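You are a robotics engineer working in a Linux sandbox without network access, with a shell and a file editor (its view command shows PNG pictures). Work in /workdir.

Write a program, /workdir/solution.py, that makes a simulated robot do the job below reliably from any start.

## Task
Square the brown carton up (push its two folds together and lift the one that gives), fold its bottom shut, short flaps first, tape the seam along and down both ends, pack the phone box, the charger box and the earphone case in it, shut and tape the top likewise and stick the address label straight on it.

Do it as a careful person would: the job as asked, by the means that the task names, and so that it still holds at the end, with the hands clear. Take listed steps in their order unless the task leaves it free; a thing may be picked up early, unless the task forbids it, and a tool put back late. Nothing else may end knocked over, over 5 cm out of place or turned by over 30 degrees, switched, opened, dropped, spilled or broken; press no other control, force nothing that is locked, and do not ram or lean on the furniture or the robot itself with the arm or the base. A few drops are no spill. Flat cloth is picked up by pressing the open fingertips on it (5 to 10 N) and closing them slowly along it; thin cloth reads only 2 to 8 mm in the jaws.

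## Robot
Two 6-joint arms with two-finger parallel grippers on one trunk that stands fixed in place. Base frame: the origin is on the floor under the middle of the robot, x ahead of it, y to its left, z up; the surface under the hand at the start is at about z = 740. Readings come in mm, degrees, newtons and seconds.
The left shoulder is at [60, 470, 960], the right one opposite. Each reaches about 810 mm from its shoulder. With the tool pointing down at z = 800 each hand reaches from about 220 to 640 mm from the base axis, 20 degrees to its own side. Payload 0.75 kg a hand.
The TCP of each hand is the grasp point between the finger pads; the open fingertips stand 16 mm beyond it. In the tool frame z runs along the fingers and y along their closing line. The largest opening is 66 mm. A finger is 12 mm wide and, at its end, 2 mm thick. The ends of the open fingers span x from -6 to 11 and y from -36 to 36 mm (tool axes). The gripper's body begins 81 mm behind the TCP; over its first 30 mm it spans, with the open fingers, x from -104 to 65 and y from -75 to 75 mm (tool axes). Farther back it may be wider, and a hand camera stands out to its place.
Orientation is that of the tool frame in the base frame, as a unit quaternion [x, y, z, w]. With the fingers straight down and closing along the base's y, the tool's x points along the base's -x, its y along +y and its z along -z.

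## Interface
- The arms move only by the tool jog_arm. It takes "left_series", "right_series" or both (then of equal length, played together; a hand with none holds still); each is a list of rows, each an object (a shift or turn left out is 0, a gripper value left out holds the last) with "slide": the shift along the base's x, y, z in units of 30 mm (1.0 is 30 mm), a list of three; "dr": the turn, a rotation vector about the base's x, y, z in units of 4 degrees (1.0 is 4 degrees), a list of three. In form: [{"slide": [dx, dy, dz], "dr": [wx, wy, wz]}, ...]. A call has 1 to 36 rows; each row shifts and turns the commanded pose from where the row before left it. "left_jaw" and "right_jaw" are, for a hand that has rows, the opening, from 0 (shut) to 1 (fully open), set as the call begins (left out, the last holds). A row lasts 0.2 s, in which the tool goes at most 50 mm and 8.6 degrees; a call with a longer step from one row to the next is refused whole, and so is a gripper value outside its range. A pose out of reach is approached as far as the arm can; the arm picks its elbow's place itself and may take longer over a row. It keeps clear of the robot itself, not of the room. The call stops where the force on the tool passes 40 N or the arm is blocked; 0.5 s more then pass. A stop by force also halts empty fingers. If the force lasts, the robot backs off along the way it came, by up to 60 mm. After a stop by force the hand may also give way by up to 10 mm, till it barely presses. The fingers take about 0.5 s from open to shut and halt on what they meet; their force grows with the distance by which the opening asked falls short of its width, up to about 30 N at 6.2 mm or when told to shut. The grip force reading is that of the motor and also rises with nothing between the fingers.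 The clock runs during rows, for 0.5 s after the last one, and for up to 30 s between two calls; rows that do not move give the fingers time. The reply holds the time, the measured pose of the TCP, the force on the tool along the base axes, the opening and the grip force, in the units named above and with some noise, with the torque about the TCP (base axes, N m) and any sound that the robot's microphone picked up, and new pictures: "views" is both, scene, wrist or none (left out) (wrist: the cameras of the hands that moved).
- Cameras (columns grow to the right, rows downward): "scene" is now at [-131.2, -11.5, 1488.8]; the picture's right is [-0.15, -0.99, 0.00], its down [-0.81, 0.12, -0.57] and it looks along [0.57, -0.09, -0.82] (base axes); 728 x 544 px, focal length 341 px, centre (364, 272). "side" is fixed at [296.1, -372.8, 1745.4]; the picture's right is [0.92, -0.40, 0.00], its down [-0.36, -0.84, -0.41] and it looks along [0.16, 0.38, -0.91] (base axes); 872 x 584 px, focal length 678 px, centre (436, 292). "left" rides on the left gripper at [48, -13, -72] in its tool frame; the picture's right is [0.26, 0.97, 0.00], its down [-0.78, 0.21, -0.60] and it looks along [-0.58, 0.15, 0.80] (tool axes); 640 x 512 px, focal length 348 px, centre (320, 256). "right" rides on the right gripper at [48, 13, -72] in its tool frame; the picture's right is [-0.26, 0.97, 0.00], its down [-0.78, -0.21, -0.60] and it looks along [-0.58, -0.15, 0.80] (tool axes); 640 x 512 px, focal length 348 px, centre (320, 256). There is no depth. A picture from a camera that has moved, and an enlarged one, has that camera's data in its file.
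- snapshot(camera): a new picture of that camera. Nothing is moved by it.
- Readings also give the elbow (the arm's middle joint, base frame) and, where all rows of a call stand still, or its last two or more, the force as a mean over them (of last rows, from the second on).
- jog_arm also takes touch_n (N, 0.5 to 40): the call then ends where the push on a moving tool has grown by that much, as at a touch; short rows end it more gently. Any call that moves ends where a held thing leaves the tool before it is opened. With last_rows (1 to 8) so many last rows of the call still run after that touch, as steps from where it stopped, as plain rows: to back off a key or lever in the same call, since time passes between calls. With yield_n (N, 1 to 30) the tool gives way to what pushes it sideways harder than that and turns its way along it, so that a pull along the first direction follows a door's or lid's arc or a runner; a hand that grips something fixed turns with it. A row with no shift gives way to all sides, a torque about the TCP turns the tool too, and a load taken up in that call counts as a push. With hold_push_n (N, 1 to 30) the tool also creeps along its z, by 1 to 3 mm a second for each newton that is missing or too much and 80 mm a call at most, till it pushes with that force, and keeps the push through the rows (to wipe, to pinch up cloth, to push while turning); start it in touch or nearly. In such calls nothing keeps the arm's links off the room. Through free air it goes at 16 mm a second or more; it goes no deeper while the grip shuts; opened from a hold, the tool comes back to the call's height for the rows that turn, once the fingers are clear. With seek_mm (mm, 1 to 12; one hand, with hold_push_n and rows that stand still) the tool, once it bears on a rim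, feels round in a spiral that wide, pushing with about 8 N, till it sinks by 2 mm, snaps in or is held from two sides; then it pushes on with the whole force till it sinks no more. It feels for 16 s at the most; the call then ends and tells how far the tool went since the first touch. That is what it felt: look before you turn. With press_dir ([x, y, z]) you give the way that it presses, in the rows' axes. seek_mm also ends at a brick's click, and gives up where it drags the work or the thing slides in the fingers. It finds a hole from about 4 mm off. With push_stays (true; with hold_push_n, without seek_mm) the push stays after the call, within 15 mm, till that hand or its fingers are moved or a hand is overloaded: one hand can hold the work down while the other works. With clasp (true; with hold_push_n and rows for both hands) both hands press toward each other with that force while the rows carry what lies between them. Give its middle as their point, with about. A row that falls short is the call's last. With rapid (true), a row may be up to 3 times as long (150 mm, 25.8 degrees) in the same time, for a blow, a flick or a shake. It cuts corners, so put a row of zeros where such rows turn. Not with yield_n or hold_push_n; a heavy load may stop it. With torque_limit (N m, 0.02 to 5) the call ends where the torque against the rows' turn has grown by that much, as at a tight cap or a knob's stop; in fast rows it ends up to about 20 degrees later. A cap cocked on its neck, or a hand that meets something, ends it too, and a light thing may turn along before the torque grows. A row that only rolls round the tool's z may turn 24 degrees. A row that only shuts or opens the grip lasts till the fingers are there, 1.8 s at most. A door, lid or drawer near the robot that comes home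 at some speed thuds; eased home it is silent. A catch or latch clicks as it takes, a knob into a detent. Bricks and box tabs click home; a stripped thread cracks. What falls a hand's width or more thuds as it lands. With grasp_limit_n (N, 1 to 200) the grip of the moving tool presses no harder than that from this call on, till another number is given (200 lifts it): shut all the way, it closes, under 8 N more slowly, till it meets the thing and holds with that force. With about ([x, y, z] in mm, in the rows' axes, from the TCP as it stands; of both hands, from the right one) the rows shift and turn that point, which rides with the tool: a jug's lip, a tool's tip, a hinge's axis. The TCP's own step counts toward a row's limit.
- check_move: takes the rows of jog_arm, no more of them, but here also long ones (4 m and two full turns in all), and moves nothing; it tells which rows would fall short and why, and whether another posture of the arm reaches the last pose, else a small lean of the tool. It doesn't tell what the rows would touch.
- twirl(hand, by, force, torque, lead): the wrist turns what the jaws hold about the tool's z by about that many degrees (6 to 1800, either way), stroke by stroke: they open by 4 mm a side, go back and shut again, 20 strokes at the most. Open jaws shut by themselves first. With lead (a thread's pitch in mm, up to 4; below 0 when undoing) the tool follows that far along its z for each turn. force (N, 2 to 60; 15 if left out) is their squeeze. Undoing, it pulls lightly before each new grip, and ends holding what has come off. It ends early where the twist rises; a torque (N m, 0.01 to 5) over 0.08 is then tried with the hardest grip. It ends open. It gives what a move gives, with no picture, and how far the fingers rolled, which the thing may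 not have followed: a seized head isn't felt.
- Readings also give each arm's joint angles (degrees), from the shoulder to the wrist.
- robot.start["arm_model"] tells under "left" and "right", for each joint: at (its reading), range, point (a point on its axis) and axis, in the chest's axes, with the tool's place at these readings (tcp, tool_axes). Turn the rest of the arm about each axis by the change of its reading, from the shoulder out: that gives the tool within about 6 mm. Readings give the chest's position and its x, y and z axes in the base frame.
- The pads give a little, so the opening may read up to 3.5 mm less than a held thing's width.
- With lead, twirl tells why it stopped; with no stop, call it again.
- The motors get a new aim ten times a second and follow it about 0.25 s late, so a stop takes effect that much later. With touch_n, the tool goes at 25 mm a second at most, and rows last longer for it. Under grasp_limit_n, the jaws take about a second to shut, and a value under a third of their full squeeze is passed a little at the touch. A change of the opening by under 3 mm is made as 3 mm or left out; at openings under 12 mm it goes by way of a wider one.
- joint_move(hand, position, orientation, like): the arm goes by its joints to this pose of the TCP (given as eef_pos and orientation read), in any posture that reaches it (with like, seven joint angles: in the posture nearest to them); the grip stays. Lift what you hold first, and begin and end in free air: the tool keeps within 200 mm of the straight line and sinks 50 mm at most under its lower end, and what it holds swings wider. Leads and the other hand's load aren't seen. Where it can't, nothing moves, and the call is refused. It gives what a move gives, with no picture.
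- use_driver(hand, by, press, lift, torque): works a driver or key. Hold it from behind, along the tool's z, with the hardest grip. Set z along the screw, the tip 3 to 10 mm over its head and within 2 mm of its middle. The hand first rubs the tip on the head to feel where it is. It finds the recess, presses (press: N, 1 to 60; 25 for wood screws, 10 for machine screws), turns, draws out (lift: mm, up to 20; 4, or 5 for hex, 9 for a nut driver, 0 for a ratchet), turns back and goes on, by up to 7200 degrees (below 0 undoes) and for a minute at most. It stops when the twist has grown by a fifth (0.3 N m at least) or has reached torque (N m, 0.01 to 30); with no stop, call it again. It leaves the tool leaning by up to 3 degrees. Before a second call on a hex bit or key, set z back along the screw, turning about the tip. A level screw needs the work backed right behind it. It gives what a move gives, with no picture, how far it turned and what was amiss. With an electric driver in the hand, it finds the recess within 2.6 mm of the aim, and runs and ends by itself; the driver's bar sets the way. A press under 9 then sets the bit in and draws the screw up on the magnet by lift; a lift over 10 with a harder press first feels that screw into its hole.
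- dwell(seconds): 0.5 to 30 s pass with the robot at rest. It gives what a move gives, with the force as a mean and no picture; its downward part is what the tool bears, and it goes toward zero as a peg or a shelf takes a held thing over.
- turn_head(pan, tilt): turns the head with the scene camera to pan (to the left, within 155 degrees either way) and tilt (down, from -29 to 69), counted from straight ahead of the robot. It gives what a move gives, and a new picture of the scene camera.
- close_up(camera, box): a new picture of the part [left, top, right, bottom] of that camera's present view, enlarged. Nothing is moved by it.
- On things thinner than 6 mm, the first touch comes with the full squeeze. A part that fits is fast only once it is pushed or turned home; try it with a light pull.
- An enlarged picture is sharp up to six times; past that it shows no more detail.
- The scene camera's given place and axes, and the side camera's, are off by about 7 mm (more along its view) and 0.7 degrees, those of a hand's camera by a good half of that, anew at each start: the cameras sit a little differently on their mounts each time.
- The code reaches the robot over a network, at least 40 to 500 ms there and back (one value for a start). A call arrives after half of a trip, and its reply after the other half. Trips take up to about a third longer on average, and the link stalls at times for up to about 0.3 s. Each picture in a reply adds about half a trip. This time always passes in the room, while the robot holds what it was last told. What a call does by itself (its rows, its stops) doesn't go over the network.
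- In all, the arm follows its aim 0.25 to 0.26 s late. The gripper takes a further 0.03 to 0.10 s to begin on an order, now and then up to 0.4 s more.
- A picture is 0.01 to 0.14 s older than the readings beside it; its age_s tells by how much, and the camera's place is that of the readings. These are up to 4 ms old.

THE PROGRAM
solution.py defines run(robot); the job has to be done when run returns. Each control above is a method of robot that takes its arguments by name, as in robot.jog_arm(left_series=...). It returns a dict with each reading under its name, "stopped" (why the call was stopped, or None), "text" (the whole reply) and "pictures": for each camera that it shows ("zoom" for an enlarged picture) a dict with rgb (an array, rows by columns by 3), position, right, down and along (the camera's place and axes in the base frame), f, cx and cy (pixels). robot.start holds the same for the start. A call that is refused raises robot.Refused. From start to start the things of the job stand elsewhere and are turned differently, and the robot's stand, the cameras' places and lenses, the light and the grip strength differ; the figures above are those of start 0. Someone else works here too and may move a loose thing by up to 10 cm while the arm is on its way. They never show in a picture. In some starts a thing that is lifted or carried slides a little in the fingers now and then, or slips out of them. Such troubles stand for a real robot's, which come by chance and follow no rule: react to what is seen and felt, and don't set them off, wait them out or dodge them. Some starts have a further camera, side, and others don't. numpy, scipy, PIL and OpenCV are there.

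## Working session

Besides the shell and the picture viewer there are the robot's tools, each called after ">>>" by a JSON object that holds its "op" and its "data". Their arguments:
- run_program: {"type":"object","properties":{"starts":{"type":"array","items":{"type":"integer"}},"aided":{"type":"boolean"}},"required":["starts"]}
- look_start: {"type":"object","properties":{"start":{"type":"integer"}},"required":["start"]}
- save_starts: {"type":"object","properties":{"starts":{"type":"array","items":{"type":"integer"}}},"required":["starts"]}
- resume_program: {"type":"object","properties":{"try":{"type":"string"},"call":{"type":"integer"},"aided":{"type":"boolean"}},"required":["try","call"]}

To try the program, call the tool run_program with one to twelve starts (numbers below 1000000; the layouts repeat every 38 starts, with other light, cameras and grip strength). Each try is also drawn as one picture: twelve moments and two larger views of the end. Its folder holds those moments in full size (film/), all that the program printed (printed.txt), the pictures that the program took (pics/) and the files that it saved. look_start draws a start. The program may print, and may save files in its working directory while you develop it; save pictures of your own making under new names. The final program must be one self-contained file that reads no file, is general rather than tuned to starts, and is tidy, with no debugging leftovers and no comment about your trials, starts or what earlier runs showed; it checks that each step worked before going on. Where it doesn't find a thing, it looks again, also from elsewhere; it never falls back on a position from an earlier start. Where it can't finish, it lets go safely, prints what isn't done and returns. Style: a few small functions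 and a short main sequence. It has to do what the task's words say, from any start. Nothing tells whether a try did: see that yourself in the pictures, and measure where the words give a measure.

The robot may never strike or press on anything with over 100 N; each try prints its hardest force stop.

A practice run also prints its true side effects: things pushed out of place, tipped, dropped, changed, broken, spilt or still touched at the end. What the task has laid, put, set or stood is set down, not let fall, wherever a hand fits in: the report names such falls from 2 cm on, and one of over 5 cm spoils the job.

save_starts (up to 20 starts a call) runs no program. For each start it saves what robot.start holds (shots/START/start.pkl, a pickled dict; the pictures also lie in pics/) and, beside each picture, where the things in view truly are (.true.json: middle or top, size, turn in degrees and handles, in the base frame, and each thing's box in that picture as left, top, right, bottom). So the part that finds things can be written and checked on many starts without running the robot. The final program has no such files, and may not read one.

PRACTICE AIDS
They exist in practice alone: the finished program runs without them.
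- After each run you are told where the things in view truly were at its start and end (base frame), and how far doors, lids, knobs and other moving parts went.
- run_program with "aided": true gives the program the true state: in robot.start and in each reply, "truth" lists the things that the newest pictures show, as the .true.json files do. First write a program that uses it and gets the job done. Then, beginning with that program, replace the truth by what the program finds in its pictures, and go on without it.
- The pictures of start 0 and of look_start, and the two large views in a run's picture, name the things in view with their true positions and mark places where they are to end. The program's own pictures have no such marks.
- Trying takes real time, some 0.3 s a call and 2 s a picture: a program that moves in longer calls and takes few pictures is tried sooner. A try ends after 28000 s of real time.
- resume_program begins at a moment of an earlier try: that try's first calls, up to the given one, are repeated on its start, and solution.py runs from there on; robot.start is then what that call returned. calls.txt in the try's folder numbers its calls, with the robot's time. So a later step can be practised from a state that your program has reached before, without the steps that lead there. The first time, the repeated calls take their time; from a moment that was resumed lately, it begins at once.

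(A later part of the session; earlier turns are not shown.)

>>> {"op": "run_program", "data": {"starts": [4,8,12,19,28,35], "aided": true}}

```text
start 4: the program ran to its end; ended at 570 s after 250 calls; force stops 0; side effects: post carton front bottom is still touched; post gun is still touched; picture: runs/121_start4/film.png
truly, at the start (base frame, mm): brown carton middle [435.0, -110.0, 742.0], turned -86.0 degrees; phone box middle [349.0, 200.0, 757.0], turned -137.0 degrees; brown carton inside top [393.0, -113.0, 818.0], turned -86.0 degrees; charger box middle [480.0, 216.0, 757.0], turned -115.0 degrees; earphone case middle [480.0, 74.0, 752.0], turned 12.0 degrees; address label middle [616.0, 122.0, 815.0], turned -87.0 degrees; brown carton left bottom flap middle [351.0, -81.0, 748.0], turned to 0.0 degrees (shut 90.0, open 0.0); white test lead middle [430.0, 389.0, 742.0]; brown carton front bottom flap middle [349.0, -116.0, 742.0], turned to 0.0 degrees (shut 90.0, open 0.0); yellow test lead middle [325.0, 386.0, 743.0]; brown carton left wall middle [433.0, -75.0, 748.0], turned to 2.0 degrees (shut 90.0, open 0.0); brown carton back bottom flap middle [360.0, -266.0, 751.0], turned to 0.0 degrees (shut 90.0, open 0.0); label feeder middle [642.0, 123.0, 777.0], turned -87.0 degrees; brown carton left top flap middle [515.0, -69.0, 748.0], turned to 0.0 degrees (shut 90.0, open 0.0); brown carton back wall middle [446.0, -259.0, 751.0], turned to 178.0 degrees (shut 90.0, open 0.0); brown carton front top flap middle [521.0, -103.0, 742.0], turned to 0.0 degrees (shut 90.0, open 0.0)
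truly, at the end (base frame, mm): brown carton middle [431.0, -53.0, 864.0], turned 134.0 degrees; phone box middle [349.0, 200.0, 757.0], turned -137.0 degrees; brown carton inside top [376.0, -106.0, 906.0], turned 134.0 degrees; charger box middle [480.0, 216.0, 757.0], turned -115.0 degrees; earphone case middle [476.0, 78.0, 752.0], turned 91.0 degrees; address label middle [616.0, 122.0, 815.0], turned -87.0 degrees; brown carton front bottom flap middle [403.0, -80.0, 912.0], turned to 90.3 degrees (shut 90.0, open 0.0); brown carton right bottom flap middle [321.0, -52.0, 905.0], turned to 95.1 degrees (shut 90.0, open 0.0); blue tape gun middle [232.0, 42.0, 1039.0], turned -45.0 degrees; brown carton back bottom flap middle [344.0, -129.0, 912.0], turned to 90.4 degrees (shut 90.0, open 0.0); brown carton left bottom flap middle [426.0, -156.0, 907.0], turned to 91.2 degrees (shut 90.0, open 0.0); brown carton right wall middle [295.0, -24.0, 864.0], turned to 87.4 degrees (shut 90.0, open 0.0); brown carton back wall middle [316.0, -155.0, 864.0], turned to 92.6 degrees (shut 90.0, open 0.0); brown carton front top flap middle [431.0, -53.0, 778.0], turned to -1.0 degrees (shut 90.0, open 0.0); brown carton left wall middle [451.0, -184.0, 864.0], turned to 87.4 degrees (shut 90.0, open 0.0); brown carton right top flap middle [296.0, -24.0, 782.0], turned to -0.0 degrees (shut 90.0, open 0.0)
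truly, parts that move: brown carton left bottom flap turns from 90 (shut) to 0 (open) degrees: 0 at the start, 0 to 150.2 on the way, 91.2 at the end; brown carton front bottom flap turns from 90 (shut) to 0 (open) degrees: 0 at the start, -4.1 to 90.4 on the way, 90.3 at the end; brown carton left wall turns from 90 (shut) to 0 (open) degrees: 2 at the start, 2 to 135 on the way, 87.4 at the end; brown carton back bottom flap turns from 90 (shut) to 0 (open) degrees: 0 at the start, -19.2 to 90.4 on the way, 90.4 at the end; brown carton left top flap turns from 90 (shut) to 0 (open) degrees: 0 at the start, 0 to 0 on the way, 0 at the end; brown carton back wall turns from 90 (shut) to 0 (open) degrees: 178 at the start, 45 to 178 on the way, 92.6 at the end; brown carton front top flap turns from 90 (shut) to 0 (open) degrees: 0 at the start, -1 to 1.7 on the way, -1 at the end; brown carton back top flap turns from 90 (shut) to 0 (open) degrees: 0 at the start, -0.7 to 2.2 on the way, 2.2 at the end
FAIL 250 Trouble('the right hand cannot reach [280.  -5. 913.]') solve:201 < move:323 < go:1690 < finish:1726 < tape_seam:1747 < seal:1784 < seal_bottom:2022
FAIL 250 Trouble('the right hand cannot reach [280.  -5. 913.]') solve:201 < move:323 < go:1690 < finish:1726 < tape_seam:1747 < seal:1784 < seal_bottom:2022
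  250 end l [400 -54 920] lag [0 0 -2] [-2 5 27] 0 r [269 1 905] lag [10 -6 18] [2 -18 -8] 22

start 8: the program ran to its end; ended at 271 s after 142 calls; force stops 1, the hardest at 41 N; side effects: post carton back is still touched; picture: runs/121_start8/film.png
truly, at the start (base frame, mm): brown carton middle [512.0, -218.0, 742.0], turned -83.0 degrees; phone box middle [405.0, -26.0, 757.0], turned -9.0 degrees; brown carton inside top [470.0, -223.0, 818.0], turned -83.0 degrees; charger box middle [395.0, 120.0, 757.0], turned 35.0 degrees; earphone case middle [499.0, 131.0, 752.0], turned 18.0 degrees; address label middle [558.0, 1.0, 815.0], turned -78.0 degrees; brown carton left bottom flap middle [426.0, -193.0, 748.0], turned to 0.0 degrees (shut 90.0, open 0.0); yellow test lead middle [375.0, 287.0, 743.0]; brown carton front bottom flap middle [426.0, -228.0, 742.0], turned to 0.0 degrees (shut 90.0, open 0.0); label feeder middle [583.0, 7.0, 777.0], turned -78.0 degrees; brown carton back bottom flap middle [444.0, -377.0, 751.0], turned to 0.0 degrees (shut 90.0, open 0.0); white test lead middle [480.0, 289.0, 742.0]; brown carton left wall middle [507.0, -183.0, 748.0], turned to 2.0 degrees (shut 90.0, open 0.0); brown carton back wall middle [529.0, -367.0, 751.0], turned to 178.0 degrees (shut 90.0, open 0.0); brown carton left top flap middle [589.0, -173.0, 748.0], turned to 0.0 degrees (shut 90.0, open 0.0); brown carton front top flap middle [597.0, -208.0, 742.0], turned to 0.0 degrees (shut 90.0, open 0.0)
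truly, at the end (base frame, mm): brown carton middle [409.0, -139.0, 746.0], turned -104.0 degrees; phone box middle [514.0, 119.0, 757.0], turned 0.0 degrees; brown carton inside top [368.0, -132.0, 822.0], turned -104.0 degrees; charger box middle [395.0, 122.0, 757.0], turned 1.0 degrees; earphone case middle [326.0, 149.0, 752.0], turned -89.0 degrees; address label middle [558.0, 1.0, 815.0], turned -78.0 degrees; brown carton left bottom flap middle [338.0, -86.0, 753.0], turned to 0.5 degrees (shut 90.0, open 0.0); brown carton left wall middle [418.0, -106.0, 753.0], turned to 2.0 degrees (shut 90.0, open 0.0); brown carton back top flap middle [456.0, -306.0, 749.0], turned to 0.0 degrees (shut 90.0, open 0.0); brown carton back wall middle [373.0, -285.0, 750.0], turned to 178.0 degrees (shut 90.0, open 0.0); brown carton front bottom flap middle [325.0, -118.0, 745.0], turned to -0.2 degrees (shut 90.0, open 0.0); brown carton right bottom flap middle [284.0, -299.0, 742.0], turned to 0.0 degrees (shut 90.0, open 0.0); brown carton left top flap middle [498.0, -126.0, 754.0], turned to -1.1 degrees (shut 90.0, open 0.0); brown carton back bottom flap middle [289.0, -264.0, 750.0], turned to 0.0 degrees (shut 90.0, open 0.0); brown carton front top flap middle [493.0, -160.0, 746.0], turned to 0.0 degrees (shut 90.0, open 0.0); label feeder middle [583.0, 7.0, 777.0], turned -78.0 degrees
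truly, parts that move: brown carton left bottom flap turns from 90 (shut) to 0 (open) degrees: 0 at the start, 0 to 0.5 on the way, 0.5 at the end; brown carton front bottom flap turns from 90 (shut) to 0 (open) degrees: 0 at the start, -0.2 to 0 on the way, -0.2 at the end; brown carton back bottom flap turns from 90 (shut) to 0 (open) degrees: 0 at the start, 0 to 0 on the way, 0 at the end; brown carton left wall turns from 90 (shut) to 0 (open) degrees: 2 at the start, 2 to 2 on the way, 2 at the end; brown carton back wall turns from 90 (shut) to 0 (open) degrees: 178 at the start, 178 to 178 on the way, 178 at the end; brown carton left top flap turns from 90 (shut) to 0 (open) degrees: 0 at the start, -1.2 to 0 on the way, -1.1 at the end; brown carton front top flap turns from 90 (shut) to 0 (open) degrees: 0 at the start, 0 to 0 on the way, 0 at the end; brown carton back top flap turns from 90 (shut) to 0 (open) degrees: 0 at the start, 0 to 0 on the way, 0 at the end
STOP 142 stopped in row 4 (right hand): the force on the tool passed its limit at 41 N (the readings are from after the
FAIL 142 Trouble('stopped in row 4 (right hand): the force on the tool passed its limit at 41 N (the readings are from after the  move:325 < drag_flat:1066 < line_flat_up:1142
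FAIL 142 Trouble('stopped in row 4 (right hand): the force on the tool passed its limit at 41 N (the readings are from after the  move:325 < drag_flat:1066 < line_flat_up:1142
  142 end l [379 -42 762] lag [0 0 0] [-9 14 3] 0 r [403 -377 751] lag [0 0 0] [2 1 1] 0

start 12: the program ran to its end; ended at 871 s after 390 calls; force stops 0; side effects: post carton back bottom is still touched; post carton front bottom is still touched; post gun is still touched; picture: runs/121_start12/film.png
truly, at the start (base frame, mm): brown carton middle [430.0, -95.0, 742.0], turned -90.0 degrees; phone box middle [304.0, 194.0, 757.0], turned -86.0 degrees; brown carton inside top [388.0, -95.0, 818.0], turned -90.0 degrees; charger box middle [416.0, 84.0, 757.0], turned -28.0 degrees; earphone case middle [504.0, 57.0, 752.0], turned 77.0 degrees; address label middle [585.0, 130.0, 815.0], turned -90.0 degrees; brown carton left bottom flap middle [348.0, -60.0, 748.0], turned to 0.0 degrees (shut 90.0, open 0.0); brown carton front bottom flap middle [344.0, -95.0, 742.0], turned to 0.0 degrees (shut 90.0, open 0.0); brown carton left wall middle [430.0, -60.0, 748.0], turned to 2.0 degrees (shut 90.0, open 0.0); brown carton back bottom flap middle [344.0, -245.0, 751.0], turned to 0.0 degrees (shut 90.0, open 0.0); brown carton back wall middle [430.0, -245.0, 751.0], turned to 178.0 degrees (shut 90.0, open 0.0); brown carton left top flap middle [512.0, -60.0, 748.0], turned to 0.0 degrees (shut 90.0, open 0.0); brown carton front top flap middle [516.0, -95.0, 742.0], turned to 0.0 degrees (shut 90.0, open 0.0); brown carton back top flap middle [516.0, -245.0, 751.0], turned to 0.0 degrees (shut 90.0, open 0.0); label feeder middle [611.0, 130.0, 777.0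], turned -90.0 degrees; yellow test lead middle [325.0, 386.0, 743.0]
truly, at the end (base frame, mm): brown carton middle [433.0, -47.0, 864.0], turned 136.0 degrees; phone box middle [304.0, 194.0, 757.0], turned -86.0 degrees; brown carton inside top [379.0, -102.0, 906.0], turned 136.0 degrees; charger box middle [432.0, 96.0, 757.0], turned 1.0 degrees; earphone case middle [481.0, 176.0, 752.0], turned 79.0 degrees; address label middle [585.0, 130.0, 815.0], turned -90.0 degrees; brown carton right bottom flap middle [323.0, -50.0, 908.0], turned to 90.2 degrees (shut 90.0, open 0.0); blue tape gun middle [537.0, -261.0, 1067.0], turned 100.0 degrees; brown carton right wall middle [296.0, -22.0, 864.0], turned to 87.4 degrees (shut 90.0, open 0.0); brown carton back bottom flap middle [348.0, -126.0, 912.0], turned to 90.3 degrees (shut 90.0, open 0.0); brown carton front bottom flap middle [406.0, -75.0, 912.0], turned to 90.3 degrees (shut 90.0, open 0.0); brown carton back wall middle [321.0, -153.0, 864.0], turned to 92.6 degrees (shut 90.0, open 0.0); brown carton left bottom flap middle [431.0, -150.0, 908.0], turned to 90.0 degrees (shut 90.0, open 0.0); brown carton right top flap middle [297.0, -23.0, 782.0], turned to 1.0 degrees (shut 90.0, open 0.0); brown carton back top flap middle [321.0, -153.0, 778.0], turned to 0.9 degrees (shut 90.0, open 0.0); brown carton front top flap middle [432.0, -48.0, 778.0], turned to 0.4 degrees (shut 90.0, open 0.0)
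truly, parts that move: brown carton left bottom flap turns from 90 (shut) to 0 (open) degrees: 0 at the start, 0 to 144 on the way, 90 at the end; brown carton front bottom flap turns from 90 (shut) to 0 (open) degrees: 0 at the start, -6.2 to 90.4 on the way, 90.3 at the end; brown carton left wall turns from 90 (shut) to 0 (open) degrees: 2 at the start, 2 to 135 on the way, 87.4 at the end; brown carton back bottom flap turns from 90 (shut) to 0 (open) degrees: 0 at the start, -21.7 to 90.3 on the way, 90.3 at the end; brown carton back wall turns from 90 (shut) to 0 (open) degrees: 178 at the start, 45 to 178 on the way, 92.6 at the end; brown carton left top flap turns from 90 (shut) to 0 (open) degrees: 0 at the start, 0 to 0 on the way, -0 at the end; brown carton front top flap turns from 90 (shut) to 0 (open) degrees: 0 at the start, -1.9 to 1.8 on the way, 0.4 at the end; brown carton back top flap turns from 90 (shut) to 0 (open) degrees: 0 at the start, -1 to 3 on the way, 0.9 at the end
FAIL 390 Trouble('the tape gun is not in the hand') sight_gun:1660 < tape_seam:1742 < seal:1784 < seal_bottom:2022
FAIL 390 Trouble('the tape gun is not in the hand') sight_gun:1660 < tape_seam:1742 < seal:1784 < seal_bottom:2022
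  390 end l [338 -62 921] lag [-1 0 -3] [-2 2 25] 66 r [480 -210 944] lag [2 5 1] [14 4 -1] 22

start 19: the program ran to its end; ended at 1066 s after 447 calls; force stops 0; side effects: none; picture: runs/121_start19/film.png
truly, at the start (base frame, mm): brown carton middle [470.0, -66.0, 742.0], turned -89.0 degrees; phone box middle [420.0, 130.0, 757.0], turned -88.0 degrees; brown carton inside top [428.0, -67.0, 818.0], turned -89.0 degrees; charger box middle [480.0, 246.0, 757.0], turned 89.0 degrees; earphone case middle [592.0, 250.0, 752.0], turned 88.0 degrees; address label middle [685.0, 130.0, 815.0], turned -90.0 degrees; brown carton left bottom flap middle [387.0, -33.0, 748.0], turned to 0.0 degrees (shut 90.0, open 0.0); brown carton front bottom flap middle [384.0, -68.0, 742.0], turned to 0.0 degrees (shut 90.0, open 0.0); brown carton back bottom flap middle [387.0, -218.0, 751.0], turned to 0.0 degrees (shut 90.0, open 0.0); brown carton left wall middle [469.0, -31.0, 748.0], turned to 2.0 degrees (shut 90.0, open 0.0); brown carton back wall middle [473.0, -216.0, 751.0], turned to 178.0 degrees (shut 90.0, open 0.0); yellow test lead middle [425.0, 387.0, 743.0]; brown carton left top flap middle [551.0, -29.0, 748.0], turned to 0.0 degrees (shut 90.0, open 0.0); brown carton front top flap middle [556.0, -64.0, 742.0], turned to 0.0 degrees (shut 90.0, open 0.0); brown carton back top flap middle [559.0, -214.0, 751.0], turned to 0.0 degrees (shut 90.0, open 0.0); white test lead middle [530.0, 389.0, 742.0]
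truly, at the end (base frame, mm): brown carton middle [462.0, -31.0, 864.0], turned 136.0 degrees; phone box middle [420.0, 136.0, 757.0], turned -44.0 degrees; brown carton inside top [409.0, -86.0, 906.0], turned 136.0 degrees; charger box middle [480.0, 246.0, 757.0], turned 89.0 degrees; earphone case middle [592.0, 250.0, 752.0], turned 88.0 degrees; address label middle [685.0, 130.0, 815.0], turned -90.0 degrees; yellow banana plug middle [403.0, 534.0, 746.0], turned 0.0 degrees; yellow banana plug middle [447.0, 534.0, 746.0], turned 0.0 degrees; yellow test lead middle [425.0, 387.0, 743.0]; white usb plug middle [508.0, 532.0, 744.0], turned 0.0 degrees; white usb plug middle [552.0, 531.0, 744.0], turned 0.0 degrees; blue tape gun middle [578.0, -500.0, 769.0], turned 7.0 degrees; brown carton back wall middle [351.0, -137.0, 864.0], turned to 92.6 degrees (shut 90.0, open 0.0); white test lead middle [530.0, 389.0, 742.0]; brown carton back bottom flap middle [378.0, -110.0, 912.0], turned to 90.4 degrees (shut 90.0, open 0.0)
truly, parts that move: brown carton left bottom flap turns from 90 (shut) to 0 (open) degrees: 0 at the start, -0.1 to 150.8 on the way, 91.6 at the end; brown carton front bottom flap turns from 90 (shut) to 0 (open) degrees: 0 at the start, -6.6 to 90.4 on the way, 90.4 at the end; brown carton back bottom flap turns from 90 (shut) to 0 (open) degrees: 0 at the start, -24.8 to 90.5 on the way, 90.4 at the end; brown carton left wall turns from 90 (shut) to 0 (open) degrees: 2 at the start, 2 to 135 on the way, 87.4 at the end; brown carton back wall turns from 90 (shut) to 0 (open) degrees: 178 at the start, 45 to 178 on the way, 92.6 at the end; brown carton left top flap turns from 90 (shut) to 0 (open) degrees: 0 at the start,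 -0.1 to 0 on the way, -0 at the end; brown carton front top flap turns from 90 (shut) to 0 (open) degrees: 0 at the start, -1.8 to 4.9 on the way, 1.7 at the end; brown carton back top flap turns from 90 (shut) to 0 (open) degrees: 0 at the start, -2.7 to 3.5 on the way, -1 at the end
FAIL 447 Trouble('the tape does not stick') seal:1787 < seal_bottom:2022
FAIL 447 Trouble('the tape does not stick') seal:1787 < seal_bottom:2022
  447 end l [278 520 1066] lag [2 0 -6] [4 1 1] 66 r [278 -523 1061] lag [2 3 -1] [7 -1 4] 66

start 28: the program ran to its end; ended at 643 s after 238 calls; force stops 0; side effects: post carton back bottom is still touched; post carton front bottom is still touched; picture: runs/121_start28/film.png
truly, at the start (base frame, mm): brown carton middle [353.0, -135.0, 742.0], turned -77.0 degrees; phone box middle [362.0, 214.0, 757.0], turned 176.0 degrees; brown carton inside top [312.0, -144.0, 818.0], turned -77.0 degrees; charger box middle [518.0, 89.0, 757.0], turned 166.0 degrees; earphone case middle [521.0, -24.0, 752.0], turned -119.0 degrees; address label middle [617.0, 109.0, 815.0], turned -72.0 degrees; brown carton left wall middle [345.0, -100.0, 748.0], turned to 2.0 degrees (shut 90.0, open 0.0); brown carton back wall middle [386.0, -281.0, 751.0], turned to 178.0 degrees (shut 90.0, open 0.0); brown carton front top flap middle [437.0, -116.0, 742.0], turned to 0.0 degrees (shut 90.0, open 0.0); brown carton left top flap middle [426.0, -82.0, 748.0], turned to 0.0 degrees (shut 90.0, open 0.0); brown carton back top flap middle [470.0, -262.0, 751.0], turned to 0.0 degrees (shut 90.0, open 0.0); brown carton front bottom flap middle [269.0, -154.0, 742.0], turned to 0.0 degrees (shut 90.0, open 0.0); brown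 carton left bottom flap middle [265.0, -119.0, 748.0], turned to 0.0 degrees (shut 90.0, open 0.0); brown carton back bottom flap middle [302.0, -300.0, 751.0], turned to 0.0 degrees (shut 90.0, open 0.0); blue tape gun middle [492.0, -484.0, 769.0], turned 8.0 degrees; yellow test lead middle [325.0, 387.0, 743.0]
truly, at the end (base frame, mm): brown carton middle [431.0, -52.0, 864.0], turned 135.0 degrees; phone box middle [362.0, 214.0, 757.0], turned 176.0 degrees; brown carton inside top [377.0, -107.0, 906.0], turned 135.0 degrees; charger box middle [503.0, 79.0, 757.0], turned -135.0 degrees; earphone case middle [563.0, -127.0, 752.0], turned -179.0 degrees; address label middle [617.0, 109.0, 815.0], turned -72.0 degrees; brown carton right bottom flap middle [321.0, -54.0, 905.0], turned to 95.0 degrees (shut 90.0, open 0.0); brown carton right wall middle [295.0, -26.0, 864.0], turned to 87.4 degrees (shut 90.0, open 0.0); brown carton back bottom flap middle [345.0, -130.0, 912.0], turned to 90.4 degrees (shut 90.0, open 0.0); brown carton front bottom flap middle [404.0, -79.0, 912.0], turned to 90.4 degrees (shut 90.0, open 0.0); brown carton back wall middle [318.0, -157.0, 864.0], turned to 92.6 degrees (shut 90.0, open 0.0); brown carton left bottom flap middle [428.0, -155.0, 907.0], turned to 91.8 degrees (shut 90.0, open 0.0); brown carton right top flap middle [295.0, -26.0, 781.0], turned to -0.0 degrees (shut 90.0, open 0.0); brown carton front top flap middle [431.0, -52.0, 778.0], turned to -0.4 degrees (shut 90.0, open 0.0); brown carton back top flap middle [320.0, -156.0, 778.0], turned to 2.7 degrees (shut 90.0, open 0.0); brown carton left wall middle [454.0, -183.0, 864.0], turned to 87.4 degrees (shut 90.0, open 0.0)
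truly, parts that move: brown carton left wall turns from 90 (shut) to 0 (open) degrees: 2 at the start, 2 to 135 on the way, 87.4 at the end; brown carton back wall turns from 90 (shut) to 0 (open) degrees: 178 at the start, 45 to 178 on the way, 92.6 at the end; brown carton front top flap turns from 90 (shut) to 0 (open) degrees: 0 at the start, -0.4 to 2.9 on the way, -0.4 at the end; brown carton left top flap turns from 90 (shut) to 0 (open) degrees: 0 at the start, 0 to 0 on the way, 0 at the end; brown carton back top flap turns from 90 (shut) to 0 (open) degrees: 0 at the start, -0.5 to 2.7 on the way, 2.7 at the end; brown carton front bottom flap turns from 90 (shut) to 0 (open) degrees: 0 at the start, -4.9 to 90.4 on the way, 90.4 at the end; brown carton left bottom flap turns from 90 (shut) to 0 (open) degrees: 0 at the start, 0 to 151.1 on the way, 91.8 at the end; brown carton back bottom flap turns from 90 (shut) to 0 (open) degrees: 0 at the start, -18.3 to 90.5 on the way, 90.4 at the end
FAIL 238 Trouble('the long flaps do not shut') hold_shut:1515 < fold_bottom:1523 < seal:1781 < seal_bottom:2022
FAIL 238 Trouble('the long flaps do not shut') hold_shut:1515 < fold_bottom:1523 < seal:1781 < seal_bottom:2022
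  238 end l [337 -62 917] lag [-2 -1 1] [1 -3 22] 66 r [280 -522 1062] lag [0 2 -2] [1 0 -5] 0

start 35: the program ran to its end; ended at 465 s after 180 calls; force stops 0; side effects: none; picture: runs/121_start35/film.png
truly, at the start (base frame, mm): brown carton middle [509.0, -182.0, 742.0], turned -70.0 degrees; phone box middle [354.0, 110.0, 757.0], turned -106.0 degrees; brown carton inside top [469.0, -196.0, 818.0], turned -70.0 degrees; charger box middle [555.0, 18.0, 757.0], turned -12.0 degrees; earphone case middle [452.0, -16.0, 752.0], turned -83.0 degrees; address label middle [653.0, 78.0, 815.0], turned -72.0 degrees; brown carton front bottom flap middle [428.0, -212.0, 742.0], turned to 0.0 degrees (shut 90.0, open 0.0); brown carton left bottom flap middle [419.0, -177.0, 748.0], turned to 0.0 degrees (shut 90.0, open 0.0); brown carton back bottom flap middle [479.0, -352.0, 751.0], turned to 0.0 degrees (shut 90.0, open 0.0); brown carton left wall middle [497.0, -149.0, 748.0], turned to 2.0 degrees (shut 90.0, open 0.0); brown carton back wall middle [560.0, -323.0, 751.0], turned to 178.0 degrees (shut 90.0, open 0.0); brown carton left top flap middle [574.0, -121.0, 748.0], turned to 0.0 degrees (shut 90.0, open 0.0); brown carton front top flap middle [590.0, -152.0, 742.0], turned to 0.0 degrees (shut 90.0, open 0.0); brown carton back top flap middle [641.0, -293.0, 751.0], turned to 0.0 degrees (shut 90.0, open 0.0); yellow test lead middle [375.0, 336.0, 743.0]; blue tape gun middle [534.0, -552.0, 769.0], turned -6.0 degrees
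truly, at the end (base frame, mm): brown carton middle [427.0, -32.0, 864.0], turned 148.0 degrees; phone box middle [365.0, 117.0, 757.0], turned 179.0 degrees; brown carton inside top [387.0, -97.0, 906.0], turned 148.0 degrees; charger box middle [514.0, 96.0, 757.0], turned -11.0 degrees; earphone case middle [467.0, 178.0, 752.0], turned -45.0 degrees; address label middle [653.0, 78.0, 815.0], turned -72.0 degrees; yellow banana plug middle [353.0, 483.0, 746.0], turned 0.0 degrees; yellow banana plug middle [397.0, 483.0, 746.0], turned 0.0 degrees; white usb plug middle [458.0, 481.0, 744.0], turned 0.0 degrees; brown carton back bottom flap middle [325.0, -154.0, 950.0], turned to -8.6 degrees (shut 90.0, open 0.0); yellow test lead middle [375.0, 336.0, 743.0]; white usb plug middle [502.0, 481.0, 744.0], turned 0.0 degrees; blue tape gun middle [534.0, -552.0, 769.0], turned -6.0 degrees; brown carton back wall middle [329.0, -149.0, 864.0], turned to 98.5 degrees (shut 90.0, open 0.0); white test lead middle [480.0, 339.0, 742.0]; brown carton left bottom flap middle [472.0, -149.0, 946.0], turned to 0.4 degrees (shut 90.0, open 0.0)
truly, parts that move: brown carton front bottom flap turns from 90 (shut) to 0 (open) degrees: 0 at the start, -0.1 to 0.3 on the way, 0.3 at the end; brown carton left bottom flap turns from 90 (shut) to 0 (open) degrees: 0 at the start, 0 to 0.5 on the way, 0.4 at the end; brown carton back bottom flap turns from 90 (shut) to 0 (open) degrees: 0 at the start, -22.6 to 0 on the way, -8.6 at the end; brown carton left wall turns from 90 (shut) to 0 (open) degrees: 2 at the start, 2 to 135 on the way, 81.5 at the end; brown carton back wall turns from 90 (shut) to 0 (open) degrees: 178 at the start, 45 to 178 on the way, 98.5 at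 the end; brown carton left top flap turns from 90 (shut) to 0 (open) degrees: 0 at the start, -0.5 to 0 on the way, -0.5 at the end; brown carton front top flap turns from 90 (shut) to 0 (open) degrees: 0 at the start, 0 to 1.7 on the way, 0.9 at the end; brown carton back top flap turns from 90 (shut) to 0 (open) degrees: 0 at the start, -0.3 to 0.6 on the way, 0.6 at the end
FAIL 180 Trouble('the carton is nowhere to be seen') make_sure:937 < find_box:992 < break_creases:1427 < fold_short_flaps:1464 < fold_bottom:1520 < seal:1781 < seal_bottom:2022
FAIL 180 Trouble('the carton is nowhere to be seen') make_sure:937 < find_box:992 < break_creases:1427 < fold_short_flaps:1464 < fold_bottom:1520 < seal:1781 < seal_bottom:2022
  180 end l [282 522 1068] lag [-2 -2 -8] [6 1 4] 66 r [276 -516 1062] lag [4 -4 -2] [4 -1 1] 66
```

```bash
cd /workdir && wc -l src/* x/*.py && ls runs | tail -20
```

```text
     1 src/ORDER
   417 src/core.py
   221 src/find.py
   207 src/flaps.py
    27 src/flip.py
   195 src/goods.py
    97 src/label.py
   109 src/scene.py
   252 src/sight.py
   157 src/square.py
   222 src/tape.py
     5 x/a1.py
     7 x/a2.py
    23 x/c1.py
     6 x/c2.py
    17 x/c3.py
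     4 x/f1.py
     7 x/f2.py
    36 x/fake.py
    11 x/g1.py
    15 x/g2.py
     6 x/g3.py
     6 x/g4.py
    10 x/k1.py
     9 x/l0.py
     4 x/l1.py
    14 x/load.py
     3 x/m1.py
     2 x/m2.py
     4 x/m3.py
    34 x/p1.py
    13 x/p2.py
    26 x/p3.py
     2 x/p4.py
     4 x/s1.py
     3 x/s2.py
     9 x/s3.py
    17 x/s4.py
     1 x/sense.py
    22 x/t1.py
    10 x/t2.py
     9 x/t3.py
   106 x/util.py
     5 x/v1.py
     5 x/v2.py
    52 x/wrap.py
  2412 total
107_start0
108_start0
109_start0
110_start0
111_start0
112_start0
113_start0
114_start0
115_start0
116_start0
117_start0
118_start0
119_start0
120_start0
121_start12
121_start19
121_start28
121_start35
121_start4
121_start8
```

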